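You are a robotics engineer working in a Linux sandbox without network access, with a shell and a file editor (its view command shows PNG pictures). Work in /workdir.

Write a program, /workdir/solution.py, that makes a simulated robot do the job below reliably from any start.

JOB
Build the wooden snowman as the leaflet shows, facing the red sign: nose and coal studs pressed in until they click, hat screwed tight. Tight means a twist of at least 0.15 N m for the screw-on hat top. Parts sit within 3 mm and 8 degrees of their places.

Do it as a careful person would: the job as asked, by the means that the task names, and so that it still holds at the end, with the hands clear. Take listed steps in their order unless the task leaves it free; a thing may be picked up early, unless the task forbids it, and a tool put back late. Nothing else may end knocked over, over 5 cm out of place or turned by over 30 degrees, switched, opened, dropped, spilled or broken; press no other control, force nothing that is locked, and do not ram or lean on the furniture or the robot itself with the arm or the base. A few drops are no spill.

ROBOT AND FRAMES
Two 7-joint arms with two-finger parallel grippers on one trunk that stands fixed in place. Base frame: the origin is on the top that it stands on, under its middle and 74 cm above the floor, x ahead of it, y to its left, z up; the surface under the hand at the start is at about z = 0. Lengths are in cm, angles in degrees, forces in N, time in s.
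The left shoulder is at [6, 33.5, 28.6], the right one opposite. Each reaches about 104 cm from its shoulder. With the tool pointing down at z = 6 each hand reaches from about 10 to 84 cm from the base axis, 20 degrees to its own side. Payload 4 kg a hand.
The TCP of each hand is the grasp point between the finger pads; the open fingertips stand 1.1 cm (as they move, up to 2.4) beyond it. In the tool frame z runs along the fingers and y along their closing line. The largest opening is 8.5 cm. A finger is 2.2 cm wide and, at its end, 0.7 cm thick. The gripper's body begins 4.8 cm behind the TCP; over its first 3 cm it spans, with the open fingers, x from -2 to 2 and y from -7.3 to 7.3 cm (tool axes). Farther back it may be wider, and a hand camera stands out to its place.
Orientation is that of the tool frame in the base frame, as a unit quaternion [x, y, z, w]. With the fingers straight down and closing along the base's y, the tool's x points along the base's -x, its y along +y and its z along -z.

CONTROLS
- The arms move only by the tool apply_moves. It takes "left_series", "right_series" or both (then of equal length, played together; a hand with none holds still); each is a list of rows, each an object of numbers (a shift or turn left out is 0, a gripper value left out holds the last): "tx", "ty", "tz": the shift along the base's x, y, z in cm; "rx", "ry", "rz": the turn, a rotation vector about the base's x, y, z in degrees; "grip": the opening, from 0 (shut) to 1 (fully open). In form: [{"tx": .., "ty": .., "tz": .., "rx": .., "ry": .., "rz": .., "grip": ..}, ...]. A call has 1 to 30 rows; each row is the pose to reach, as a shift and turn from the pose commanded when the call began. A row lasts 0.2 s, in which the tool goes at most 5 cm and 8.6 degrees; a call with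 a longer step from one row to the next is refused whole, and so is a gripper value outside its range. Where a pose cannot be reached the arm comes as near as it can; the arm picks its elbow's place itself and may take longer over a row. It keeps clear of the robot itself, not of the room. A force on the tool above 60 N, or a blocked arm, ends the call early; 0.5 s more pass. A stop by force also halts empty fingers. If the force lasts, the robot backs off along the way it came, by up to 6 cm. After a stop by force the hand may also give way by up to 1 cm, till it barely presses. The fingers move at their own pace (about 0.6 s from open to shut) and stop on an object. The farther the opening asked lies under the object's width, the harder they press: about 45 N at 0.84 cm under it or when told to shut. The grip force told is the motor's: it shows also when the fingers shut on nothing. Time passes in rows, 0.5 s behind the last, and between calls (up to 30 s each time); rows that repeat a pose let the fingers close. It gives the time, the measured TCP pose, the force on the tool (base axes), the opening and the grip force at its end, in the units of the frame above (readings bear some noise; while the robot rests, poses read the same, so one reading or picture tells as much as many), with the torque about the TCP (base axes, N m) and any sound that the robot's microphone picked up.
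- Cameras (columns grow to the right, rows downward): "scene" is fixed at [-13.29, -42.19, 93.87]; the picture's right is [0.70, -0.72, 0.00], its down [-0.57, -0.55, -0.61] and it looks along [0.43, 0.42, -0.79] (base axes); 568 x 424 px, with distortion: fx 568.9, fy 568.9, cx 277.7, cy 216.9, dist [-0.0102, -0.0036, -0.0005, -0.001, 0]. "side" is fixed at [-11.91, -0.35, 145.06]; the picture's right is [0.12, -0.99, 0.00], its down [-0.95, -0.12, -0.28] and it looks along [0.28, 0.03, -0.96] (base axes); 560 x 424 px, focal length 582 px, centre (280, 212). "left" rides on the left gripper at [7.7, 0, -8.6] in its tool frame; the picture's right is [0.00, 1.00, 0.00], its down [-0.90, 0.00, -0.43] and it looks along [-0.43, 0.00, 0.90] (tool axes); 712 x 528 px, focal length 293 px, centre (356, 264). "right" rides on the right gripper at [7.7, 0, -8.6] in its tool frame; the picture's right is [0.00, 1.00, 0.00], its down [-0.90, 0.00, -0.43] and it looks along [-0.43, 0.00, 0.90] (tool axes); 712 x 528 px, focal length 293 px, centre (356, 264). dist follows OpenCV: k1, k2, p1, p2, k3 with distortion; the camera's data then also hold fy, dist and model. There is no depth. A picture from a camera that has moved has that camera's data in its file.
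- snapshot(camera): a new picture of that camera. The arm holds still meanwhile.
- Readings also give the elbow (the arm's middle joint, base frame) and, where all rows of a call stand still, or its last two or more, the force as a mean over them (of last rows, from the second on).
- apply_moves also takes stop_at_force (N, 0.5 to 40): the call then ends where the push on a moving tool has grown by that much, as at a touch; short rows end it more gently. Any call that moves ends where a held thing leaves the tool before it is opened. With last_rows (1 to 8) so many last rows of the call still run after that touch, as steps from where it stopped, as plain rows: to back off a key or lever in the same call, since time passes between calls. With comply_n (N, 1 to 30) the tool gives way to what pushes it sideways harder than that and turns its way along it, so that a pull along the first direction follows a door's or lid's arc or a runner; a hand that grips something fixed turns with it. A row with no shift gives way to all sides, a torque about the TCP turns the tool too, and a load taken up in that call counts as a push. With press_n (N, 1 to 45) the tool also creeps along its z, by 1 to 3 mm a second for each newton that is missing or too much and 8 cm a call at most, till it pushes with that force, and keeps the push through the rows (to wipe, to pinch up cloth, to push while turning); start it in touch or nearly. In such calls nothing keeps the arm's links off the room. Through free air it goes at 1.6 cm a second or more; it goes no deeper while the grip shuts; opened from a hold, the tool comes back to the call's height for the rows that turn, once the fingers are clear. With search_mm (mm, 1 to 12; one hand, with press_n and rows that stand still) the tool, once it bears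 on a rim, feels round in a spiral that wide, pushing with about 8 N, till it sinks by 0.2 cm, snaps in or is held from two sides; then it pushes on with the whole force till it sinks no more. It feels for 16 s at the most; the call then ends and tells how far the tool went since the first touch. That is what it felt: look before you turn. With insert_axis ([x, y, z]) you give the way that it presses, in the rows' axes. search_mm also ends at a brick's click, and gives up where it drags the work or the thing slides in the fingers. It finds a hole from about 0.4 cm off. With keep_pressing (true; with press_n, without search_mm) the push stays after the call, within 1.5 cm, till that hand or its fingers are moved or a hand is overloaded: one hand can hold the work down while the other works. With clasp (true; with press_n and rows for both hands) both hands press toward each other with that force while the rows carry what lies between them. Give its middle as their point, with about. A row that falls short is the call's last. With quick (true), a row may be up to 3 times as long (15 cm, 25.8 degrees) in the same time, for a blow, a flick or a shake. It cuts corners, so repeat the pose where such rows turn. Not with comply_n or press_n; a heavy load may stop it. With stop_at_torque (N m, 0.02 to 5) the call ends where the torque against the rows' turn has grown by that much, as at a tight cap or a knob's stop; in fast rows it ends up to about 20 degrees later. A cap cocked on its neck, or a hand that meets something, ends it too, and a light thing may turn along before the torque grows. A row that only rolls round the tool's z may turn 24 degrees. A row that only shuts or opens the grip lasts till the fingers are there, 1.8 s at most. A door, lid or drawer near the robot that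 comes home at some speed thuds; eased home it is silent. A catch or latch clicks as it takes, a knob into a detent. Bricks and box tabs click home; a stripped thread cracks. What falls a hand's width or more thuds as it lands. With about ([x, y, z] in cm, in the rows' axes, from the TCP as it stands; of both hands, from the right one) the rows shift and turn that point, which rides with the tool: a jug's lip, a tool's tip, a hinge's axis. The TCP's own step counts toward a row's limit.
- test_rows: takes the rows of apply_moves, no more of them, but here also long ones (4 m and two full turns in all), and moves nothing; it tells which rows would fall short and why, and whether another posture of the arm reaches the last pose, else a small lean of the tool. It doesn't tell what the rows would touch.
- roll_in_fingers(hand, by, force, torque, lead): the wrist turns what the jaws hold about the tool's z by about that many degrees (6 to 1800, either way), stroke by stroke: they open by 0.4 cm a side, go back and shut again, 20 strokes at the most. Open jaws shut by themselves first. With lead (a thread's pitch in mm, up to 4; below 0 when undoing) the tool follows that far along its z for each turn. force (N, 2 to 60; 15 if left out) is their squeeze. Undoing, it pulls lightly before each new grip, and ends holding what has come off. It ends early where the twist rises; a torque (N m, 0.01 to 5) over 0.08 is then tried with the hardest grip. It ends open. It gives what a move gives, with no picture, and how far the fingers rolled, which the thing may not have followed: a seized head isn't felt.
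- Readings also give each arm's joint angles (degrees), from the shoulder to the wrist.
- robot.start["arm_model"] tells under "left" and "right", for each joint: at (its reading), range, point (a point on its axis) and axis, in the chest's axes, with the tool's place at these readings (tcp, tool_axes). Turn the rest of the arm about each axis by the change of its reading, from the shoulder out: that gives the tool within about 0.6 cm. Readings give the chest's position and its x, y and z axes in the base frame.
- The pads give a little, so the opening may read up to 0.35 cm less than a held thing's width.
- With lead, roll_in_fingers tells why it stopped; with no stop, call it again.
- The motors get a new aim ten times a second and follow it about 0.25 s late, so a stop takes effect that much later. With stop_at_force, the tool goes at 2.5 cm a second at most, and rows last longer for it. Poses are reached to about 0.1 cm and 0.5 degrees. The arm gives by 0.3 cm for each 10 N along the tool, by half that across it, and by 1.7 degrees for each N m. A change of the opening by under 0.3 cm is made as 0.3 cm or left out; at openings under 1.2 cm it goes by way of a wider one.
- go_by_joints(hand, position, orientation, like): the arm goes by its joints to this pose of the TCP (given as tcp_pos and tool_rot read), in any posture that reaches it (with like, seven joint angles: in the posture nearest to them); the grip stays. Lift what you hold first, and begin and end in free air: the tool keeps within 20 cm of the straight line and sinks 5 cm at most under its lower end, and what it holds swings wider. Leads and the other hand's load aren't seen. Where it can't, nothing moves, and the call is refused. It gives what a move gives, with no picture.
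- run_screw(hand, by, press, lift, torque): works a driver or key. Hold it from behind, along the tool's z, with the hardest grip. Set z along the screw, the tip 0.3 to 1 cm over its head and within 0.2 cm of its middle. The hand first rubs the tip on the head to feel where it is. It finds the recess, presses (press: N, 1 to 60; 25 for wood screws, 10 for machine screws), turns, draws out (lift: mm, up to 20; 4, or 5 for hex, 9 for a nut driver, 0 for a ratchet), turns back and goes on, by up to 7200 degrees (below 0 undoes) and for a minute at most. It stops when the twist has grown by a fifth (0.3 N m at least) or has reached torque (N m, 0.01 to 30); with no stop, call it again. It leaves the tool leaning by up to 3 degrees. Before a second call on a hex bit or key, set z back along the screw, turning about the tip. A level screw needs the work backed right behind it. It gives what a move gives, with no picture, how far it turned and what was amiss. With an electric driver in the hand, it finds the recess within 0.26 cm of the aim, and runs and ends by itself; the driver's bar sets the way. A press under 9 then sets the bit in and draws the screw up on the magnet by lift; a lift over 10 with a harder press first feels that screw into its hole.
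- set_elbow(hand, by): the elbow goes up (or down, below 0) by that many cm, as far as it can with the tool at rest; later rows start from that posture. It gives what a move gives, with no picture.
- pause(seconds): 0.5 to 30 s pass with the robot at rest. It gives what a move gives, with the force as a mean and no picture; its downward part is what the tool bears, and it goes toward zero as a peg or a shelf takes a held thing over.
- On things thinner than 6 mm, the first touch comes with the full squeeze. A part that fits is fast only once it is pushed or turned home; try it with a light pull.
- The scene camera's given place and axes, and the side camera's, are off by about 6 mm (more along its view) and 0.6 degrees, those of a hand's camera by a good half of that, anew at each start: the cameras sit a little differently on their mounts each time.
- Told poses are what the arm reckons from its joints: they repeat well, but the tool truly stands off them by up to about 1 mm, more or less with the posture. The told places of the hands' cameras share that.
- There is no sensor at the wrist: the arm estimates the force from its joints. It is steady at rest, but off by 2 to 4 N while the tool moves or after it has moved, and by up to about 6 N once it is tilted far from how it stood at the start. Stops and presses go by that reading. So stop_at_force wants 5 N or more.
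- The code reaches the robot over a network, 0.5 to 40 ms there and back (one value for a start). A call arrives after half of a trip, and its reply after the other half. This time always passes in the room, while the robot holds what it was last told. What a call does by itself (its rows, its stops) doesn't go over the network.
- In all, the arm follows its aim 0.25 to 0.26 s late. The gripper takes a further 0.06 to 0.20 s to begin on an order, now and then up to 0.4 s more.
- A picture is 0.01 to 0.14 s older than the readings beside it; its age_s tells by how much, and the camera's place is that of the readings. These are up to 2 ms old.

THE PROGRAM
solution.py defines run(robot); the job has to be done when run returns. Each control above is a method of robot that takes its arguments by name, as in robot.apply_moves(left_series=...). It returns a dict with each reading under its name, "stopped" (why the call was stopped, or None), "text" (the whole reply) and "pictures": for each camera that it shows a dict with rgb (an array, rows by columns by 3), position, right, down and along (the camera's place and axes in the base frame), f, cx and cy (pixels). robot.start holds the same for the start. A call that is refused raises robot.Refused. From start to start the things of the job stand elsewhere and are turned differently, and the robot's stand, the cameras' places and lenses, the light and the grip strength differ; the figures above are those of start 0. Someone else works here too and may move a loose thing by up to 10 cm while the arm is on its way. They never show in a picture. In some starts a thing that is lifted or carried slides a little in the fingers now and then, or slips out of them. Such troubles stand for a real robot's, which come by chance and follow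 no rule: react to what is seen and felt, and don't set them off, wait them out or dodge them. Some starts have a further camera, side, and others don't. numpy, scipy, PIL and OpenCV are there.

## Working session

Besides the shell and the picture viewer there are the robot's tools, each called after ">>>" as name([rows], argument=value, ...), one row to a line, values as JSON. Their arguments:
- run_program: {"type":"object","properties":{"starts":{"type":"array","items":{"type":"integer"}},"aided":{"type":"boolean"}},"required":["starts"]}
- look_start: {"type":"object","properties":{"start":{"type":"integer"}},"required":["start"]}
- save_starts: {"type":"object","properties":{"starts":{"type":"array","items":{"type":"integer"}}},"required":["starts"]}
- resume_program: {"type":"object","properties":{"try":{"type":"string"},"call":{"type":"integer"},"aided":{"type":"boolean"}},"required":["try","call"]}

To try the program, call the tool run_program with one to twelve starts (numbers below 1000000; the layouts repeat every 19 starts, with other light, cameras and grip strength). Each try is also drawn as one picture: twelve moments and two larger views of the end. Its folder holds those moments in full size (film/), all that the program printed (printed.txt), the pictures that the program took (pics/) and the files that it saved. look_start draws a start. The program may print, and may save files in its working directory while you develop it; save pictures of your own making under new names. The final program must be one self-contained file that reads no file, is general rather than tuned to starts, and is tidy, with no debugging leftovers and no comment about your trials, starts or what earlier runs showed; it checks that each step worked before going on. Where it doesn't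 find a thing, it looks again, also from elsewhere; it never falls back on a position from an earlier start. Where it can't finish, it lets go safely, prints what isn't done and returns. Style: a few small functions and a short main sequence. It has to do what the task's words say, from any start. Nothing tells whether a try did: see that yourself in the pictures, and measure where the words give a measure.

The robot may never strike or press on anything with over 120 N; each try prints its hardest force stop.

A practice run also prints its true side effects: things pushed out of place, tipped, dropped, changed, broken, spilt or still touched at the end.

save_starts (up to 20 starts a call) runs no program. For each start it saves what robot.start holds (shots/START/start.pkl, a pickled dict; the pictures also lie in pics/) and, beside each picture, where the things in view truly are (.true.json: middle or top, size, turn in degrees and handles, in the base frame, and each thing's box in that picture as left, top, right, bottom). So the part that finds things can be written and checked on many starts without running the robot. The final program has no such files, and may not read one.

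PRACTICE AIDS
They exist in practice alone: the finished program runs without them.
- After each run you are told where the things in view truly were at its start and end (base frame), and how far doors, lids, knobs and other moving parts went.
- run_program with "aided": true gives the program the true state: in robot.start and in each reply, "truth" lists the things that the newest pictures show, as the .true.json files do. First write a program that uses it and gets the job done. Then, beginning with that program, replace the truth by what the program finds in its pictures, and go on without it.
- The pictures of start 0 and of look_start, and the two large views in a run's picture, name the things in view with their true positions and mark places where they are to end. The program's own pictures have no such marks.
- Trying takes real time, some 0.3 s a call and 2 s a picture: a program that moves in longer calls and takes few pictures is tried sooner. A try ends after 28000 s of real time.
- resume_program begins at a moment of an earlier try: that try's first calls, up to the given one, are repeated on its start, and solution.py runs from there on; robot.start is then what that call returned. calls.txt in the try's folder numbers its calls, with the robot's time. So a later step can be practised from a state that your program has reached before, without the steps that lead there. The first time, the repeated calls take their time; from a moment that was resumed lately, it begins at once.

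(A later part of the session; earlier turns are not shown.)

```bash
cd /workdir; cat src/h_job.py
```

```text
# ---------------------------------------------------------------- looking about

def survey(cell):
    """Looks over the whole table from above, each time from other places, and finds what is missing."""
    for arm in sorted(cell.arms, key=is_parked):
        for x, y in ((38, 28), (14, 28), (24, 2)):
            point = [x, y * SIDE[arm.hand], 0] + cell.chance.normal(0, 1 + 60 * cell.daring, 3) * (X + Y)
            cell.eyes.look(view(cell, point, Z - 0.25 * X, 42, [arm]))
    cell.eyes.find(6)
    cell.clutter = clutter(cell, cell.eyes.pictures[-6:])


def search(cell, name):
    """Looks for a thing from two sides where it was last; failing that, everywhere."""
    if name in cell.eyes.lost and PICTURES_NEEDED.get(name, 1) <= 2 and cell.setbacks[name] % 3 < 2:
        point = cell.eyes.lost[name] * (X + Y) + 3 * Z
        for side in (1, -1):
            cell.eyes.look(view(cell, point, [-0.4, 0.5 * side, 1], 23 if name in PUSH_FITS else 32))
        del cell.eyes.lost[name]
        cell.eyes.find(2, max(0.7 - 0.1 * cell.setbacks[name], 0.4) * CONVINCING)
    else:
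        survey(cell)
    if name not in cell.things:
        raise Trouble(f'the {kind(name)} is not in sight')


def face(cell, name):
    """Looks at a ball from its front, going round it till the front shows; tells whether it did."""
    ball = cell.things[name]
    front = ball.pose[:3, 0] * (X + Y) if ball.base else -X
    for count, yaw in enumerate((0, 100, -100, 180), 1):
        middle = apply(ball.pose, BALLS[name][1] / 2 * Z)
        cell.eyes.look(view(cell, middle, apply(turn(Z, yaw), front) + 0.55 * Z, 21), name)
        if cell.eyes.orient(ball, count):
            return True
    if ball.base:
        straighten(cell, name)
        raise Trouble(f'the front of the {name} ball is not in sight')
    return False


def inspect(cell, name):
    """Measures the finished snowman anew, from its front and from both sides."""
    cell.eyes.stir(*SEATS)
    for yaw, distance in ((-60, 27), (0, 27), (60, 27), (20, 40)):
        pose = cell.things[name].pose @ turn(Z, yaw)
        cell.eyes.look(view(cell, apply(pose, 10 * Z), pose[:3, 0] + 0.6 * Z, distance), *SEATS)
    cell.inspected = True


# ---------------------------------------------------------------- taking and putting down

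def widths_of(arm):
    return arm.width, arm.width + LOOSE


def plan_delivery(cell, part, goal):
    """The best way for a held part to a goal; its index is that of the roll."""
    arm, rolls = part.base, ROLLS if goal.any_roll else ROLLS[:1]
    paths, costs = delivering(cell, arm, goal.pose @ rolls @ inv(part.local), goal)
    return best_way(cell, paths, widths_of(arm), costs=costs, arms=[arm])


def close_in(arm, tool, name):
    """Brings open fingers round a part, feeling for what may be in the way."""
    arm.move(tool @ shift(0, 0, (inv(tool) @ arm.pose)[2, 3] + 1))
    if not arm.move(tool, touch=12):
        raise Trouble(f'something is in the way to the {kind(name)}')
    arm.move(tool)


def take(cell, name, plan):
    """Looks at a part from just before it, grips it and lifts it."""
    (way, grip, hold), part = plan, cell.things[name]
    arm = reach(cell, way, min(hold.width + SPARE, OPEN), f'to the {kind(name)}')
    planned, lift = part.pose @ grip, lift_of(part)
    cell.eyes.look(arm, name)
    if differ(part.pose @ grip, planned, 0.8, 10):
        raise Trouble(f'the {kind(name)} does not lie as it seemed to')
    close_in(arm, part.pose @ grip, name)
    arm.fingers(0)
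    if abs(arm.width - hold.width) > 0.4:
        cell.eyes.forget(name)
        raise Trouble(f'the fingers missed the {kind(name)}')
    arm.held_width, arm.way_out, arm.course, arm.attempts = arm.width, None, [], 0
    local = inv(arm.pose) @ part.pose
    cell.fastened.discard(name)
    cell.eyes.put(name, arm, shift(-apply(local, hold.height * Z)[1] * Y) @ local, cell.eyes.roll_doubt(part) < 15)
    arm.step(lift, speed=5)


def handiness(cell, name, spots):
    """How good places are for a part to lie in: with room all round, near, and easy to reach."""
    others = [thing.body() for thing in cell.things.values() if thing.name != name]
    spheres = np.vstack([TRUNK, cell.clutter, [[*cell.site[:3, 3], DISC + 4]]] + others)
    spheres = spheres[spheres[:, 2] < 12]
    room = (norm(spots[:, None, :2] - spheres[:, :2], axis=-1) - spheres[:, 3]).min(1)
    cramped = np.maximum(29 - norm(abs(spots[:, :2]) - shoulder('left')[:2], axis=1), 0)
    merit = np.minimum(room, 8) - 2 * np.maximum(3.5 - room, 0) - 0.3 * cramped - abs(spots[:, :2] - [30, -5]) @ [0.1, 0.06]
    return merit - 0.06 * norm(spots - cell.things[name].pose[:3, 3], axis=1) + cell.chance.normal(0, 0.3, len(spots))


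def rests(cell, name):
    """Goals for putting a part down, the better ones first; if it is due, first those that it can be fetched from."""
    if name == 'stand':
        return [Goal(cell.site @ shift(0.05 * Z), LIFT * Z, False)]
    spots, goals = block(range(25 if name in BALLS else 16, 44, 3), range(-36, 40, 3), 0), []
    spots = spots[np.argsort(-handiness(cell, name, spots))]
    tilts = *RESTS[kind(name)], round(angle(cell.things[name].pose[:3, 2], Z), -1)
    for tilt, (attempt, drop) in itertools.product(dict.fromkeys(tilts), enumerate(6 * [0.05] + 3 * [0.4] + 3 * [0.9])):
        yaw = cell.chance.uniform(0, 360) if tilt else 180
        pose = shift(spots[int(attempt ** 1.6)]) @ turn(Z, yaw) @ turn(Y, tilt) @ shift(-HOLDS[kind(name)][0].height * Z)
        goals.append(Goal(grounded(name, pose, drop), LIFT * Z, bool(tilt or attempt or name not in BALLS)))
    due = all(map(cell.is_seated, list(SEATS)[:list(SEATS).index(name)])) and 'stand' in cell.things
    return itertools.chain((goal for goal in goals if due and plan_fetch(cell, Thing(name, None, goal.pose))), goals)


def put_down(cell, name, *preferred):
    part = cell.things[name]
    arm = part.base
    for goal in itertools.chain(preferred, rests(cell, name)):
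        way = plan_delivery(cell, part, goal)
        if way:
            break
    reach(cell, way, widths_of(arm)[1], f'to put the {kind(name)} down')
    arm.move(shift(-0.25 * Z) @ way.path[-1], touch=7)
    cell.eyes.put(name, None, grounded(name, part.pose), roll_known=False)
    back_out(cell, arm)
    cell.eyes.look(view(cell, part.pose[:3, 3], Z - 0.4 * X, 32 if name == 'stand' else 22), name)


def nudge(cell, name):
    """Pushes a loose part a little way toward more room, with shut fingers."""
    part, ways = cell.things[name], []
    body, floor, tools = part.body(), lowest(name, part.pose), VIEWS[48:] @ shift(0, 0, -fingertip(0))
    middle = np.r_[body[:, :2].mean(0), floor]
    tools[:, 2, 3] += 0.25 - hand_gaps(tools, 0, TRUNK)[1].min(1)
    for push in ring(1, 0, 12) if name in SEATS and part.base is None else ():
        behind = ((middle - body[:, :3]) @ push + body[:, 3]).max() + 1.6
        starts, stroke = shift(middle - behind * push) @ tools, (behind + 4) * push
        paths = np.concatenate([approach(starts, -4 * starts[:, :3, 2]), approach(starts, stroke)[:, ::-1]], 1)
        paths = paths[hand_gaps(starts, 0, body)[0].min(1) > 0.2]
        cost = -0.1 * handiness(cell, name, middle[None] + 6 * push)[0]
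        ways += [best_way(cell, paths, [0], [name], cost)] if len(paths) else []
    way = best_of(filter(None, ways))
    arm = reach(cell, way, 0, f'to get at the {kind(name)}')
    cell.eyes.look(arm, name)
    cell.eyes.forget(name)
    if arm.move(way.path[0] @ shift(4 * Z), touch=8):
        arm.move(way.path[-1], touch=8)
    arm.way_out = arm.pose[:3, 3] - 4 * arm.pose[:3, 2], 0


def set_aside(cell, name):
    """Moves a part to where it's out of the way or easier to take."""
    for goal in rests(cell, name):
        plan = plan_transfer(cell, cell.things[name], goal, HOLDS[kind(name)])
        if plan:
            take(cell, name, plan)
            return put_down(cell, name, goal)
    nudge(cell, name)
    raise Trouble(f'the {kind(name)} could not be gripped as it lay')


# ---------------------------------------------------------------- building

MOST_ATTEMPTS = 3


def stop_gap(name):
    """How far from its seat a part's straight way in ends."""
    return 0.75 if name == 'hat' else 0.2 if name in ('tree', *PUSH_FITS) else 0.05


def seat_goal(cell, name, spare):
    """A part's goal that much short of the end of its way in."""
    seat, gap = cell.seat(name), stop_gap(name) + spare
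    way = (SEATS[name].depth + 2.2 - gap) * seat[:3, 2]
    return Goal(seat @ shift(gap * Z), way, name not in BALLS, SEATS[name].base in BALLS)


def plan_fetch(cell, part):
    return plan_transfer(cell, part, seat_goal(cell, part.name, 0.1), HOLDS[kind(part.name)][:1])


def is_accessible(cell, name, skip):
    """Whether a hand has room at a part's seat once these things are gone."""
    hold, goal, pose = HOLDS[kind(name)][0], seat_goal(cell, name, 0.1), grounded(name, turn(Y, RESTS[kind(name)][0]))
    arounds = [around for tilt in hold.tilts if (around := grips(name, pose, hold, tilt)) is not None]
    return any(delivery_merit(cell, arm, around, goal, hold, skip).max() > 0.3 for around in arounds for arm in cell.arms)


def loose_parts(cell, place):
    """The parts that lie loose, and how far they are from a place, the nearest first."""
    gaps = {name: (norm(thing.body()[:, :2] - place[:2], axis=1) - thing.body()[:, 3]).min()
            for name, thing in cell.things.items() if name in SEATS and thing.base is None}
    return dict(sorted(gaps.items(), key=lambda item: item[1]))


def in_the_way(cell, site):
    """The loose parts that lie where the stand and the fingers need room; a tall one needs more."""
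    return [name for name, gap in loose_parts(cell, site[:3, 3]).items()
            if gap < DISC + 1 + cell.things[name].body()[:, 2].max()]


def choose_site(cell, name):
    """Settles where the stand is to be: turned a little to the right arm, with room for a hand on either side."""
    trial, stand = copy.copy(cell), Thing(name, None, SAME)
    trial.things = {each: thing for each, thing in cell.things.items() if each not in PARTS}
    fixed = np.vstack([cell.clutter] + [thing.body() for thing in trial.things.values()])
    trial.things.update({each: Thing(each, stand, SEATS[each].pose) for each in ON_ROD}, stand=stand)

    def merit(site):
        room = (norm(fixed[:, :2] - site[:2, 3], axis=1) - fixed[:, 3]).min() - DISC
        return min(room, 5) - len(in_the_way(cell, site)) - abs(site[:2, 3] - [32, 14]) @ [0.3, 0.1]

    sites = sorted(shift(block(range(26, 38), range(2, 25), 0)), key=merit, reverse=True)
    for site, yaw in itertools.product(sites, (200, 190, 210)):
        cell.site = stand.local = site @ turn(Z, yaw)
        if all(is_accessible(trial, each, ()) for each in PUSH_FITS):
            return
    cell.site = sites[0] @ turn(Z, 200)


def set_up(cell, name):
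    """Clears the stand's site, then moves the stand there."""
    blocking = in_the_way(cell, cell.site)
    set_aside(cell, blocking[0] if blocking else name)


def hindrance(cell, name):
    """The part that has to be moved before one can be fetched: a loose one that bars its seat, else that part itself."""
    loose = [name] + [each for each in loose_parts(cell, cell.site[:3, 3]) if each != name]
    return next((each for count, each in enumerate(loose, 1) if is_accessible(cell, name, loose[:count])), name)


def fetch(cell, name):
    """Takes a part so that it can go to its seat; where no grip allows that, it is first laid elsewhere."""
    known = name not in BALLS or cell.eyes.roll_doubt(cell.things[name]) < 15 or face(cell, name)
    plan = (known or cell.setbacks[name] % 2 == 0) and plan_fetch(cell, cell.things[name])
    if not plan and cell.eyes.swap(name):
        plan = plan_fetch(cell, cell.things[name])
    if plan:
        return take(cell, name, plan)
    cell.setbacks[name] += 1
    set_aside(cell, hindrance(cell, name))


def line_up(cell, name, aim):
    """Brings a held part just before its rod or hole, watched from the side by the other hand."""
    part, depth, seat = cell.things[name], SEATS[name].depth, cell.seat(name)
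    arm, planned = part.base, aim(depth)
    beyond = apply(seat, [1, 1, 0] * (inv(seat) @ arm.pose)[:3, 2]) - seat[:3, 3]
    sides = np.outer([1, -1], arm.pose[:3, 1]) + beyond + 0.22 * (Z + seat[:3, 2])
    helper = view(cell, apply(seat, (depth + 1) * Z), sides, 25)
    cell.eyes.unsettle(part)
    for gap in (1.4, 0.7, 0.25):
        cell.eyes.look(helper, SEATS[name].base)
        cell.eyes.look(arm)
        if differ(aim(depth), planned, 1.2, 9):
            raise Trouble(f'the {kind(name)} has shifted in the fingers')
        arm.move(aim(depth + gap), speed=5)


def slide_in(cell, name, aim):
    """Moves a part that is lined up to its seat. On a rim that takes the push it feels for the way in."""
    part, axis = cell.things[name], cell.seat(name)[:3, 2]
    arm, end = part.base, stop_gap(name)

    def left():
        return (part.pose[:3, 3] - cell.seat(name)[:3, 3]) @ axis - end

    free = arm.move(aim(max(SEATS[name].depth - 1.4, end)), touch=8)
    if name != 'hat' and not free and left() > 0.3:
        arm.press(-axis, 9, search_mm=3.5)
    elif name in PUSH_FITS:
        arm.press(-axis, 9)
    for _ in range(3):
        if left() < 0.2 or name == 'hat' or arm.step(-left() * axis, touch=10):
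            break


def confirm(cell, name, watcher, arm, grip):
    """Sees that a part has stayed where it was let go. One that lies on a finger instead is caught, to be laid down."""
    try:
        cell.eyes.look(watcher, name)
    except Trouble:
        arm.fingers(0)
        if arm.width > 0.4:
            arm.held_width, arm.attempts = arm.width, MOST_ATTEMPTS
            cell.eyes.put(name, arm, grip)
        raise


def insert(cell, name):
    """Puts a held part on its rod or into its hole, lets go, and sees that it is there."""
    part, seat, end = cell.things[name], SEATS[name], stop_gap(name)
    arm, helper = part.base, cell.other(part.base)
    way, arm.attempts = plan_delivery(cell, part, seat_goal(cell, name, 0.4)), arm.attempts + 1
    if way is None or arm.attempts > MOST_ATTEMPTS:
        return put_down(cell, name)

    def aim(gap):
        return cell.seat(name) @ shift(gap * Z) @ ROLLS[way.index] @ inv(part.local)

    reach(cell, way, widths_of(arm)[1], f'to the place of the {kind(name)}')
    line_up(cell, name, aim)
    if seat.base in BALLS:
        hold_stand(cell, helper)
    slide_in(cell, name, aim)
    if seat.base not in BALLS:
        cell.eyes.stir(name)
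        cell.eyes.look(helper)
    offset = inv(cell.seat(name)) @ part.pose
    log('   offset', offset[:3, 3], '%.1f' % angle(offset[:3, 2], Z))  # DEBUG
    if norm(offset[:3, 3] - end * Z) > 0.45:
        raise Trouble(f'the {kind(name)} did not go in')
    if name == 'hat':
        hold_stand(cell, helper)
        arm.roll(360, TIGHT)
    grip, rest = part.local, shift(np.clip(offset[2, 3], 0, 1) * (name in FASTENED) * Z) @ turn(Z, heading(offset[:, 0]))
    cell.eyes.put(name, cell.things[seat.base], seat.pose @ rest, roll_known=False)
    back_out(cell, arm)
    back_out(cell, helper)
    cell.eyes.stir(*BALLS if name == 'brim' else ())
    if name != 'hat':
        confirm(cell, name, helper if seat.base == 'stand' else arm, arm, grip)


def straighten(cell, name):
    """Turns a ball on the rod toward the sign."""
    ball, hold = cell.things[name], HOLDS[name][0]
    back = turn(Z, -np.clip(heading(ball.local[:, 0]), -50, 50))
    around = np.concatenate([shift(hold.height * Z) @ ROLLS[::2] @ lean(0, tilt) for tilt in (0, 42, -57, -70, -85)])
    around = around @ shift(0, 0, 1 - fingertip(hold.width))
    before, after = ball.pose @ around, ball.pose @ back @ around
    paths = np.concatenate([approach(before, -6 * before[:, :3, 2]), approach(after, -6 * after[:, :3, 2])[:, ::-1]], 1)
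    way = best_way(cell, paths, (hold.width, hold.width + SPARE), [name])
    arm = reach(cell, way, hold.width + SPARE, f'to turn the {name} ball')
    cell.eyes.look(arm, name)
    close_in(arm, ball.pose @ around[way.index], name)
    arm.fingers(0)
    arm.move(ball.pose @ back @ around[way.index])
    arm.way_out = way.path[-1, :3, 3], hold.width + SPARE
    cell.eyes.put(name, ball.base, ball.local @ back)
    back_out(cell, arm)
    cell.eyes.stir(*BALLS)


def click_in(cell, name):
    """Pinches a stud or the nose home against the back of its ball."""
    ball = cell.things[SEATS[name].base]
    radius, height = BALLS[ball.name]
    span = 2 * radius + length(name) - SEATS[name].depth
    around = np.array([lean(yaw, tilt) for yaw in (90, -90) for tilt in range(-50, -91, -8)])
    around = shift(span / 2 + 0.1 - radius, 0, height / 2) @ around @ shift(0, 0, 0.9 - fingertip(span))
    tools = ball.pose @ around
    way = best_way(cell, approach(tools, -6 * tools[:, :3, 2]), (span, OPEN), [ball.name, name])
    arm = reach(cell, way, OPEN, f'to press the {kind(name)} in')
    cell.eyes.look(arm, name)
    close_in(arm, ball.pose @ around[way.index], name)
    for width in (span + 0.1, span - 0.3, 0):
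        arm.fingers(width)
        if arm.reply.get('heard'):
            break
    home = arm.reply.get('heard') == 'snap' and arm.width < span + 0.2 or -0.25 < arm.width - span < 0.05
    if home:
        cell.fastened.add(name)
        cell.eyes.put(name, ball, SEATS[name].pose)
    back_out(cell, arm)
    cell.eyes.stir()
    cell.eyes.look(arm, name)
    if not home:
        raise Trouble(f'the {kind(name)} did not click')


def hold_stand(cell, arm):
    """Presses the stand to the table with the edge of shut fingers: by the hat once that is tight, else by the disc."""
    on_disc = [turn(Z, yaw) @ shift(6.1, 0, PLATE) @ lean(aside, tilt)
               for yaw in range(30, 360, 30) for aside in (-30, 0, 30) for tilt in (-48, -60)]
    on_hat = [SEATS['hat'].pose @ shift(length('hat') * Z) @ lean(yaw, tilt)
              for yaw in range(0, 360, 15) for tilt in (-50, -35, -20, 0, 20, 35)]
    tools = cell.things['stand'].pose @ shift(0.4 * Z) @ np.array(on_disc + on_hat * ('hat' in cell.fastened))
    tools = tools @ shift(np.outer(np.sign(tools[:, 2, 0].round(1)), PAD * X) - fingertip(0) * Z)
    way = best_way(cell, approach(tools, -4 * tools[:, :3, 2]), [0], costs=tools[:, 2, 3] < 10, arms=[arm])
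    reach(cell, way, 0, 'to hold the stand')
    arm.move(way.path[-1], touch=8)
    arm.lean_on(25)


def screw_tight(cell, name):
    """One hand holds the stand while the other screws the hat down."""
    hat, hold = cell.things[name], HOLDS[name][0]
    around = grips(name, hat.pose, hold, 0)
    way = best_way(cell, approach(hat.pose @ around, 5 * Z), (hold.width, hold.width + SPARE), [name])
    arm = reach(cell, way, hold.width + SPARE, 'to the hat')
    hold_stand(cell, cell.other(arm))
    cell.eyes.stir()
    cell.eyes.look(arm, name)
    close_in(arm, hat.pose @ around[way.index], name)
    tight = any(arm.roll(900, TIGHT) for _ in range(4))
    cell.eyes.put(name, hat.base, SEATS[name].pose)
    back_out(cell, arm)
    back_out(cell, cell.other(arm))
    cell.eyes.stir()
    cell.eyes.look(view(cell, hat.pose[:3, 3], 0.3 * Z - X, 22), name)
    if not tight:
        raise Trouble('the hat is not tight')
    cell.fastened.add(name)


# ---------------------------------------------------------------- the job

MOST_STEPS, MOST_SETBACKS = 160, 10


def is_off(part):
    """Whether a seated part is farther from its place than is allowed."""
    offset = part.offset()
    return norm(offset[:3, 3]) > 0.28 or angle(offset[:3, 2], Z) > 7.5


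def need(cell, name):
    """The action that a part needs next; None if it is done."""
    part = cell.things.get(name)
    if part is None:
        return search
    if name == 'stand':
        if cell.site is None:
            return choose_site
        return set_up if part.base or differ(part.pose, cell.site, 1.5, 10) and not cell.is_seated('big') else None
    if not cell.is_seated(name):
        return insert if part.base else fetch
    if name in BALLS and not cell.is_seated('hat'):
        return face if cell.eyes.roll_doubt(part) > 2.5 else straighten if abs(heading(part.local[:, 0])) > 3 else None
    if name in FASTENED and (name not in cell.fastened or is_off(part)):
        return screw_tight if name == 'hat' else click_in
    return fetch if name not in ON_ROD and is_off(part) else None


def next_step(cell):
    """The leaflet's next step, unless a hand has to be emptied or something lost has to be found first."""
    steps = [(action, name) for name in PARTS if (action := need(cell, name))]
    if steps and (steps[0][0] is insert or 'stand' not in cell.things):
        return steps[0]
    unload = [(put_down, cell.load(arm).name) for arm in cell.arms if cell.load(arm)]
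    seek = [(search, name) for name in THINGS if cell.eyes.is_missing(name) and cell.setbacks[name] < 3]
    return next(iter(unload + seek + steps + [(inspect, 'stand')] * (not cell.inspected)), None)


def let_go(cell):
    """Notes what has slipped out of the fingers, and gets the hands out of tight places."""
    for arm in cell.arms:
        if cell.load(arm) and arm.held_width is None:
            cell.eyes.forget(cell.load(arm).name)
            arm.fingers(arm.width + 1)
    for arm in sorted(cell.arms, key=lambda arm: arm.leaning):
        back_out(cell, arm)


def build(cell):
    """Takes step after step till all is done, or till one part has failed too often."""
    name = 'stand'
    for _ in range(MOST_STEPS):
        try:
            let_go(cell)
            step = next_step(cell)
            if step is None or cell.setbacks[step[1]] >= MOST_SETBACKS:
                return
            action, name = step
            cell.inspected, cell.daring = False, 0.02 * cell.setbacks[name]
            action(cell, name)
        except (Trouble, cell.robot.Refused) as trouble:
            print(f'{name}: {trouble}')
            cell.setbacks[name] += 1
            cell.eyes.stir(name)


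def clear_away(cell):
    """Puts down what the hands still hold, and parks an arm that is low or near the snowman."""
    for arm in 4 * cell.arms:
        try:
            let_go(cell)
            if cell.load(arm):
                put_down(cell, cell.load(arm).name)
            if arm.pose[2, 3] < 15 or norm(arm.pose[:2, 3] - cell.eyes.kit['stand'].pose[:2, 3]) < 20:
                park(cell, arm)
        except (Trouble, cell.robot.Refused) as trouble:
            print(trouble)


def run(robot):
    cell = Cell(robot)
    build(cell)
    clear_away(cell)
    undone = [name for name in PARTS if need(cell, name)]
    print(f'not done: {", ".join(undone)}' if undone else 'the snowman is built')
```

```bash
cd /workdir; cat src/f_1look.py src/f_2find.py
```

```text
# ---------------------------------------------------------------- how things look

Piece = namedtuple('Piece', 'colour points facing', defaults=[None])
Patch = namedtuple('Patch', 'far thing piece pixels', defaults=[None])
MOUNT = shift(CAMERA) @ turn(Y, -25.5) @ turn(Z, 90)
BEAD = np.vstack([ring(np.cos(up), np.sin(up), 8) for up in np.linspace(-1.3, 1.3, 5)])

# Each colour against the table's: mean and spread of log(red / green), log(blue / green) and log(green).
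COLOURS = dict(
    table=((0, 0, -.05), (.04, .035, .28)),
    white=((.2, .09, .15), (.045, .06, .22)),
    grey=((.19, .11, -.5), (.05, .06, .2)),
    black=((.09, .06, -1.22), (.1, .08, .32)),
    red=((1.15, .15, -1), (.38, .07, .55)),
    orange=((.76, -.48, -.35), (.1, .18, .3)),
    wood=((.39, -.2, -.15), (.06, .07, .38)),
    brown=((.47, -.33, -1.1), (.12, .12, .28)),
    straw=((.37, -.53, -.4), (.07, .13, .3)),
    fir=((-.38, -.27, -.55), (.14, .07, .28)))
# No edge shows against the same colour, but wood on wood has one, and black on the fingers has none.
MERGES = dict(wood=(), black=('black', 'limb'))


def block(*sides):
    return np.array(np.meshgrid(*sides), float).reshape(len(sides), -1).T


def turned(colour, *profile):
    return Piece(colour, np.vstack([ring(r, z, int(20 + 5 * r)) for z, r in np.reshape(profile, (-1, 2))]))


def spot(pose, radius):
    return Piece('hole', apply(pose, ring(radius, 0, 16)), pose[:3, 2])


def shapes():
    """The convex pieces of each thing, with the marks that are on them."""
    shape = {name: [turned(*piece) for piece in pieces] for name, pieces in PROFILES.items()}
    shape['board'] = [Piece('wood', block((-10.5, 10.5), (-5.2, 5.2), (0, PLATE)))]
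    shape['leaflet'] = [Piece('white', apply(LEAFLET, block((-21, 21), (-14.85, 14.85), 0)))]
    shape['stand'] += [Piece('red', block((4.16, 5.84), (-3.04, 3.04), PLATE), Z)]
    shape['stand'] += [spot(shift(*SEATS[name].pose[:2, 3], PLATE - .05), .33) for name in ('broom', 'tree')]
    for ball, (_, height) in BALLS.items():
        shape[ball] += [spot(socket(ball) @ shift(-.09 * Z), .33)]
        shape[ball] += [spot(end @ shift(-.16 * Z), .47) for end in (shift(height * Z), turn(Y, 180))]
    shape['middle'] += [spot(socket('middle', yaw, 35) @ shift(-.09 * Z), .33) for yaw in (90, -90)]
    shape['head'] += [spot(socket('head', yaw, 24), .2) for yaw in (24, -24)]
    return shape


SHAPES = shapes()


def balanced(rgb, table):
    """The picture in shares of the table's colour, and that colour; the old one where little table shows."""
    pixels = rgb[::4, ::4].reshape(-1, 3) + 1.0
    red, green, blue = pixels.T
    cloth = pixels[(abs(red / green - 0.8) < 0.11) & (abs(blue / green - 0.84) < 0.1) & (green > 70)]
    if len(cloth) > 1000:
        table = np.median(cloth[cloth[:, 1] >= np.median(cloth[:, 1])], axis=0)
    return cv2.GaussianBlur((rgb / table).astype(np.float32), (0, 0), 0.6), table


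def likeness(image, glare):
    """How surely (0 to 255) each pixel has each colour; in a glare it may be redder than it looks.

    Shaded white and glossy black look grey, and a hole is a dark dip.
    """
    red, green, blue = np.moveaxis(np.log(image + 0.08), -1, 0)
    odds = {}
    for name, (mean, spread) in COLOURS.items():
        tones = np.where(glare, np.maximum(red - green, mean[0]), red - green), blue - green, green
        misfit = sum(((tone - m) / s) ** 2 for tone, m, s in zip(tones, mean, spread))
        odds[name] = (1 + misfit / 6) ** -4.5 / np.float32(np.prod(spread))
    total = sum(odds.values()) + 0.05
    like = {name: odds[name] / total for name in odds}
    dip = cv2.morphologyEx(green, cv2.MORPH_BLACKHAT, np.ones((27, 27)))
    like.update(white=like['white'] + 0.7 * like['grey'], black=like['black'] + 0.7 * (like['grey'] + like['brown']),
                steel=like['white'] + like['grey'] + like['black'], wood=like['wood'] + like['brown'] + like['straw'],
                orange=like['orange'] + like['brown'], hole=np.clip(2 * dip - 0.4, 0, 1))
    return {name: (255 * share).round().astype(np.uint8) for name, share in like.items()}


def sample(image, pixels):
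    """An image's values at places given as (column, row)."""
    flat = np.reshape(pixels, (-1, 2)).astype(np.float32)
    rows = np.resize(flat, (len(flat) // 512 + 1, 512, 2))
    values = cv2.remap(image, rows, None, cv2.INTER_NEAREST if image.dtype == np.int16 else cv2.INTER_LINEAR)
    return values.reshape(-1, *image.shape[2:])[:len(flat)].reshape(np.shape(pixels)[:-1] + image.shape[2:])


def sunk(cell, thing):
    """The height on a thing's axis up to which its rod or peg is hidden in other things."""
    if thing.name == 'stand':
        return max((SEATS[name].pose[2, 3] + length(name) for name, part in cell.things.items()
                    if part.base is thing and name in ON_ROD), default=0)
    if thing.base and thing.name not in ON_ROD and SEATS[thing.name].base in cell.things:
        offset = (inv(cell.seat(thing.name)) @ thing.pose)[:3, 3]
        return (SEATS[thing.name].depth - offset[2]) * (norm(offset[:2]) < 0.6)
    on_board = thing.base is None and kind(thing.name) in ON_BOARD and thing.pose[2, 2] > 0.9
    return PLATE - thing.pose[2, 3] if on_board else 0


def layers_of(cell, thing, eye):
    """A thing's pieces where they are, with their distances; wide flat ones count as behind all else."""
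    pose, floor, layers = thing.pose, sunk(cell, thing), []
    for colour, points, facing in SHAPES[kind(thing.name)]:
        if facing is not None:
            if unit(eye - apply(pose, points[0])) @ pose[:3, :3] @ facing > 0.35 and cell.eyes.roll_doubt(thing) < 15:
                layers.append(Patch(layers[0].far - 0.001, thing, Piece(colour, apply(pose, points), facing)))
            continue
        wide = np.ptp(points[:, 0]) > 12
        if wide or points[:, 2].max() > floor:
            points = apply(pose, points if wide else np.maximum(points, [-np.inf, -np.inf, floor]))
            layers.append(Patch(norm(points.mean(0) - eye) + 100 * wide, thing, Piece(colour, points)))
    return layers


class Picture:
    """What a hand's camera saw, and where the robot's limbs were then."""

    def __init__(self, cell, arm, lens):
        shot = cell.robot.snapshot(camera=arm.hand)['pictures'][arm.hand]
        self.arm, self.lens, self.joints = arm, lens, {each: each.joints for each in cell.arms}
        self.tool = pose_of(shot['position'], np.transpose([shot['right'], shot['down'], shot['along']])) @ inv(MOUNT)
        self.focus, self.centre = shot['f'], np.array([shot['cx'], shot['cy']]) - 0.5
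        self.image, lens.table = balanced(shot['rgb'], lens.table)
        self.like = likeness(self.image, shot['rgb'][..., 0] >= 250)
        arm.bias = shift(self.tool[:3, 3] - arm.reading[:3, 3])
        self.limbs = [sphere[:3] + sphere[3] * BEAD for sphere in TRUNK]
        for each in cell.arms:
            _, elbow, wrist = forward(each.hand, each.joints)
            self.limbs += [apply(each.pose, box[:3] + block(*[(-half, half) for half in box[3:6] + box[6]]))
                           for box in hand_boxes(each.width)[:9 if each is arm else None]]
            places = np.r_[np.linspace(shoulder(each.hand), elbow, 8), np.linspace(elbow, wrist, 6)]
            self.limbs += [place + 5.5 * BEAD for place in places]
        self.draw(cell)

    def project(self, points):
        """Pixels and depths."""
        local = apply(inv(self.camera), points)
        return local[..., :2] / np.maximum(local[..., 2:], 0.3) * self.focus + self.centre, local[..., 2]

    def within(self, pixels, depths):
        return (abs(pixels - self.centre) < self.centre - 4).all(-1) & (depths > 7)

    def in_front(self, points):
        """A convex piece without what lies behind the camera."""
        depths = (points - self.eye) @ self.camera[:3, 2] - 1.5
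        front = depths > 0
        shares = depths[front, None, None] / (depths[front, None, None] - depths[~front, None])
        return np.r_[points[front], (points[front, None] + shares * (points[~front] - points[front, None])).reshape(-1, 3)]

    def draw(self, cell):
        """Lists the known pieces from back to front, and works out which of them each pixel should show."""
        self.camera = self.tool @ self.arm.local @ self.lens.local
        self.eye = self.camera[:3, 3]
        layers = [Patch(norm(points.mean(0) - self.eye), None, Piece('limb', points)) for points in self.limbs]
        layers += [layer for thing in cell.things.values() for layer in layers_of(cell, thing, self.eye)]
        self.patches, self.shown = [Patch(np.inf, None, Piece('table', None))], np.zeros(self.image.shape[:2], np.int16)
        for layer in sorted(layers, key=lambda layer: -layer.far):
            piece = layer.piece._replace(points=self.in_front(layer.piece.points))
            pixels = self.project(piece.points)[0]
            if len(pixels) and (pixels.max(0) > 0).all() and (pixels.min(0) < 2 * self.centre).all():
                outline = cv2.convexHull(np.clip(pixels, -9000, 9000).round().astype(np.int32))
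                cv2.fillConvexPoly(self.shown, outline, len(self.patches))
                if layer.thing is None:
                    cv2.polylines(self.shown, [outline], True, len(self.patches), 5)
                self.patches.append(layer._replace(piece=piece, pixels=pixels))

    def explained(self, colour):
        """Which patches have that colour, or any colour."""
        return np.array([False] + [patch.piece.colour in (colour, 'limb') for patch in self.patches[1:]])

    def evidence(self, colour, points):
        """How much of a colour shows at these points, and whether that tells anything about something new there."""
        pixels, depths = self.project(points)
        far = np.array([0 if patch.thing and patch.thing.name == 'leaflet' else patch.far for patch in self.patches])
        far[self.explained(colour)] = 0
        plain = far[sample(self.shown, pixels)] > norm(points - self.eye, axis=-1)
        return sample(self.like[colour], pixels) / 255, plain & self.within(pixels, depths)

    def showing(self, thing, points):
        """The pixels of these points, and whether that thing (None: the table) should show there."""
        pixels, depths = self.project(points)
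        own = np.array([patch.thing is thing and patch.piece.colour != 'limb' for patch in self.patches])
        return pixels, own[sample(self.shown, pixels)] & self.within(pixels, depths)

    def colouring(self, thing, colours=tuple(COLOURS)):
        """Whether enough of a thing should show to judge it, and what shares of that have its colours and the table's."""
        area = whole = own = bare = 1e-9
        for index, patch in enumerate(self.patches):
            if patch.thing is thing and patch.piece.colour in colours:
                there = self.shown == index
                area, whole = area + there.sum(), whole + cv2.contourArea(cv2.convexHull(patch.pixels.astype(np.float32)))
                own, bare = own + self.like[patch.piece.colour][there].sum(), bare + self.like['table'][there].sum()
        return area > 30 + 0.2 * whole and norm(thing.pose[:3, 3] - self.eye) > 9, own / area / 255, bare / area / 255

    def rim(self, index):
        """Points on a patch's outline that are in plain view, with their pixels and outward directions."""
        patch = self.patches[index]
        loop = cv2.convexHull(patch.pixels.astype(np.float32), returnPoints=False)[:, 0]
        loop = np.r_[loop, loop[0]]
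        sides = np.diff(patch.pixels[loop], axis=0)
        gone = np.r_[0, np.cumsum(norm(sides, axis=1))]
        at = np.linspace(0, gone[-1], int(np.clip(gone[-1] / 3, 10, 150)) + 2)[1:-1]
        points = np.transpose([np.interp(at, gone, column) for column in patch.piece.points[loop].T])
        out = unit(sides[np.clip(np.searchsorted(gone, at) - 1, 0, len(sides) - 1)] @ [[0, -1], [1, 0]])
        pixels, depths = self.project(points)
        inner, outer = sample(self.shown, pixels - 1.5 * out), sample(self.shown, pixels + 2.5 * out)
        merging = np.array([other.piece.colour in MERGES.get(patch.piece.colour, [patch.piece.colour])
                            for other in self.patches])
        clear = (inner == index) & (outer < index) & ~merging[outer] & self.within(pixels, depths)
        return points[clear], pixels[clear], out[clear]

    def edges(self, colour, pixels, out, reach):
        """How far out from each pixel that colour ends, within a reach, and how plain the edge is."""
        steps = np.arange(-reach.max() - 3, reach.max() + 3.1, 0.5)
        line = pixels[:, None] + steps[:, None] * out[:, None]
        image, like, steps = sample(self.image, line), sample(self.like[colour], line) / 255, steps[6:-6]
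        slope = norm(image[:, 7:-5] ** 2 - image[:, 5:-7] ** 2, axis=-1)
        contrast = norm(np.sqrt(image[:, 8:-4] + 0.05) - np.sqrt(image[:, 4:-8] + 0.05), axis=-1)
        ends = (like[:, :-12] + like[:, 2:-10] - like[:, 10:-2] - like[:, 12:]) / 2
        peak = np.pad((slope[:, 1:-1] >= slope[:, :-2]) & (slope[:, 1:-1] >= slope[:, 2:]), ((0, 0), (1, 1)))
        plain = peak * np.minimum(contrast / 0.2, 1) * np.clip(ends + 0.35, 0, 1)
        best = np.argmax(plain * np.exp(-(steps / reach[:, None]) ** 2) * (1 + contrast), axis=1)
        before, top, after = (slope[np.arange(len(best)), np.clip(best + i, 0, len(steps) - 1)] for i in (-1, 0, 1))
        nudge = np.clip((after - before) / (4 * top - 2 * before - 2 * after + 1e-6), -1, 1)
        return steps[best] + 0.5 * nudge, plain[np.arange(len(best)), best]
# ---------------------------------------------------------------- finding things

COMPASS = ring(1, 0, 12)[:, :2].T
ALONG = np.array([[.17], [.5], [.83]])
Find = namedtuple('Find', 'merit pose base', defaults=[None])
CONVINCING = 2.5


def sketch(name, floor):
    """A thing's rough look above a height on its axis: one piece for each colour, the widest first."""
    shape, pieces = SHAPES[kind(name)], []
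    for colour in dict.fromkeys(piece.colour for piece in shape if piece.colour in COLOURS):
        points = np.vstack([piece.points for piece in shape if piece.colour == colour])
        points = points[np.unique(np.argmax(points @ np.r_[BEAD, apply(turn(Z, 22), BEAD)].T, axis=0))]
        pieces.append(Piece(colour, np.maximum(points, [-np.inf, -np.inf, floor])))
    return sorted(pieces, key=lambda piece: -np.ptp(piece.points[:, 0]))


def agreement(pictures, pieces, poses, play):
    """For each pose: how much of its outline has the right colour inside and not outside."""
    seen, right = np.full(len(poses), 1e-6), np.zeros(len(poses))
    for colour, points, _ in pieces:
        points = carried(poses, points)
        middle = (points.max(1) + points.min(1))[:, None, None] / 2
        for picture in pictures:
            extremes = np.argmax(picture.project(points)[0] @ COMPASS, axis=1)
            corners = np.take_along_axis(points, extremes[..., None], 1)[:, :, None]
            sides, sight = np.roll(corners, -1, 1) - corners, picture.eye - middle
            scale, out = picture.focus / norm(sight, axis=-1), np.cross(unit(sight), sides)
            rim, weight, out = corners + ALONG * sides, norm(out, axis=-1) * scale / len(ALONG), unit(out)
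            room = ((corners - middle) * out).sum(-1)
            margin = play * np.minimum(room, 6) + 1.1 / scale
            inner, usable = picture.evidence(colour, rim - np.minimum(margin, room)[..., None] * out)
            outer, also = picture.evidence(colour, rim + margin[..., None] * out)
            weight = weight * usable * also
            seen, right = seen + weight.sum((1, 2)), right + (weight * inner * (1 - outer)).sum((1, 2))
    return (right / seen - 0.25) * seen ** 0.4


def best_guess(judge, guesses, spread, posed):
    """Breeds from the guesses whose poses are judged best, with ever less play."""
    chance = np.random.default_rng(len(guesses))
    for play in np.geomspace(0.45, 0.05, 11):
        merit = judge(posed(guesses), play)
        order = np.argsort(-merit)
        best = Find(merit[order[0]], posed(guesses[order[:1]])[0])
        guesses = np.tile(guesses[np.resize(order, 16)], (10, 1))
        guesses[16:] += chance.normal(0, 2 * play, guesses[16:].shape) * spread
    return best


def ground(cell, places):
    """The height of what a thing would rest on there."""
    level = np.zeros(len(places))
    if 'stand' in cell.things:
        level[norm(places[:, :2] - cell.things['stand'].pose[:2, 3], axis=1) < DISC] = PLATE
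    if 'board' in cell.things:
        level[(abs(apply(inv(cell.things['board'].pose), places)[:, :2]) < [10.5, 5.2]).all(1)] = PLATE
    return level


def blobs(pictures, colour, points, size):
    """The indices of the points where the pictures show that colour, but not all round it."""
    def vote(places):
        like, usable = np.swapaxes([picture.evidence(colour, places) for picture in pictures], 0, 1)
        return (like * usable).sum(0) / (usable.sum(0) + 0.3)
    votes = vote(points)
    likely = np.flatnonzero(votes > 0.3)
    votes = votes[likely] - vote(points[likely, None] + ring(0.9 * size, 0, 6)).mean(1)
    return likely[np.argsort(-votes)[:min((votes > 0.2).sum(), 100)]]


def resting(cell, pictures, name, tilt):
    """The best pose that the pictures offer for a thing that rests at about that tilt."""
    standing_in = kind(name) in ON_BOARD and not tilt
    pieces = sketch(name, SEATS[name].depth if standing_in else 0)
    colour, points, _ = pieces[name == 'brim' and not tilt]
    middle, size = points.mean(0), np.ptp(pieces[0].points[:, 0])

    def posed(guesses):
        return shift(guesses[:, :3]) @ grounded(name, turn(Z, guesses[:, 3]) @ turn(Y, guesses[:, 4]) @ shift(-middle))

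    step = min(0.3 * size, 3)
    places = block(np.arange(-3, 70, step), np.arange(-62, 62, step), 0)
    places[:, 2] = 0.4 if standing_in else ground(cell, places) * (name in SEATS)
    places = places[blobs(pictures, colour, places + apply(posed(np.array([[0, 0, 0, 0, tilt]]))[0], middle), size)]
    lying = tilt % 180 > 0
    yaws = range(-120, -59, 10) if name == 'leaflet' else range(0, 360, 20) if lying or name not in SEATS else [180]
    guesses = np.array([[*place, yaw, tilt] for place in places for yaw in yaws])
    if not len(guesses):
        return Find(0, None)
    spread = step / 2, step / 2, 0, 10 * (len(yaws) > 1), 4 * lying
    judge = partial(agreement, pictures, pieces)
    find = best_guess(judge, guesses, spread, posed)
    if name == 'stand':
        find = best_guess(judge, block(*find.pose[:2, 3], 0, range(0, 360, 5), 0), (.3, .3, 0, 5, 0), posed)
    return find._replace(merit=find.merit * (1.1 if tilt == FALLS.get(kind(name), [0])[0] else 1))


def seated(cell, pictures, name):
    """The best pose that the pictures offer for a part on its rod or in its hole."""
    def posed(guesses):
        return cell.seat(name) @ shift(abs(guesses[:, :1]) * Z) @ turn(X, guesses[:, 1]) @ turn(Y, guesses[:, 2])
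    loose = name not in ON_ROD
    judge = partial(agreement, pictures, sketch(name, loose * SEATS[name].depth))
    find = best_guess(judge, block(np.arange(0, 1, 0.2), 0, 0), [0.15, 5 * loose, 5 * loose], posed)
    return find._replace(merit=1.2 * find.merit, base=cell.things[SEATS[name].base])


def locate(cell, pictures, name, handled):
    finds = [resting(cell, pictures, name, tilt) for tilt in FALLS.get(kind(name), [0])]
    if handled and name in SEATS and SEATS[name].base in cell.things:
        finds.append(seated(cell, pictures, name))
    log('   locate', name, *['%.1f' % f.merit for f in finds])  # DEBUG
    return max(finds, key=lambda find: find.merit)


def darkness(pictures, ball, poses):
    """For each pose of a ball and each of its marks: how plainly a hole shows there; below 0 where none does."""
    marks = SHAPES[ball.name][1:]
    places = carried(poses, np.array([mark.points.mean(0) for mark in marks]))
    outward, total = np.array([mark.facing for mark in marks]) @ poses[:, :3, :3].swapaxes(1, 2), 0
    for picture in pictures:
        pixels, own = picture.showing(ball, places)
        scale = picture.focus / norm(picture.eye - places[0, 0])
        middle, around = (cv2.GaussianBlur(picture.like['hole'] / np.float32(255), (0, 0), cm * scale) for cm in (0.12, 0.45))
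        facing = np.clip(4 * (unit(picture.eye - places) * outward).sum(-1) - 1.2, 0, 1)
        total += own * facing * (sample(middle - around, pixels) - 0.22)
    return total


def orientation(pictures, ball):
    """A ball's pose by its marks, an upright one if in doubt; and whether any other front fits them plainly worse."""
    half, around = BALLS[ball.name][1] / 2 * Z, range(0, 360, 10)
    searches = [(block(range(0, 360, 4), tilt, 0), [2, 0, 0]) for tilt in (0, 180)]
    searches = searches[:1] if ball.base else searches + [(block(around, range(25, 156, 10), around), [5, 5, 5])]

    def posed(guesses):
        first, tilt, last = guesses.T
        return shift(apply(ball.pose, half)) @ turn(Z, first) @ turn(Y, tilt) @ turn(Z, last) @ shift(-half)

    def best(barred_front):
        def judge(poses, _):
            merit = darkness(pictures, ball, poses).sum(1)
            return merit + (poses[:, 2, 2] > 0.999) * (0.2 * merit + 0.15) - 9 * (poses[:, :3, 0] @ barred_front > 0.85)
        return max((best_guess(judge, *each, posed) for each in searches), key=lambda find: find.merit)

    find = best(np.zeros(3))
    rival = best(find.pose[:3, 0])
    log('   orient', ball.name, '%.2f %.2f' % (find.merit, rival.merit), darkness(pictures, ball, find.pose[None])[0])  # DEBUG
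    return find.pose, find.merit > rival.merit + 0.12


def clutter(cell, pictures):
    """Spheres for the wall behind the leaflet, and for places that show neither bare table nor a known thing."""
    places, seen, bare = block(range(14, 71, 2), range(-72, 73, 2), 0), False, False
    for picture in pictures:
        picture.draw(cell)
        pixels, open_table = picture.showing(None, places[:, None] + ring(1.2, 0, 5))
        seen |= open_table.all(1)
        bare |= (open_table * sample(picture.like['table'], pixels)).max(1) > 12
    taken = places[seen & ~bare]
    taken = taken[np.unique(taken // 4, axis=0, return_index=True)[1]]
    wall = apply(cell.things['leaflet'].pose, 18 * Y) if 'leaflet' in cell.things else 48 * X
    return np.r_[np.c_[taken + 4 * Z, np.full(len(taken), 4)], [[*wall + 1000 * X + 30 * Z, 1000]]]
```

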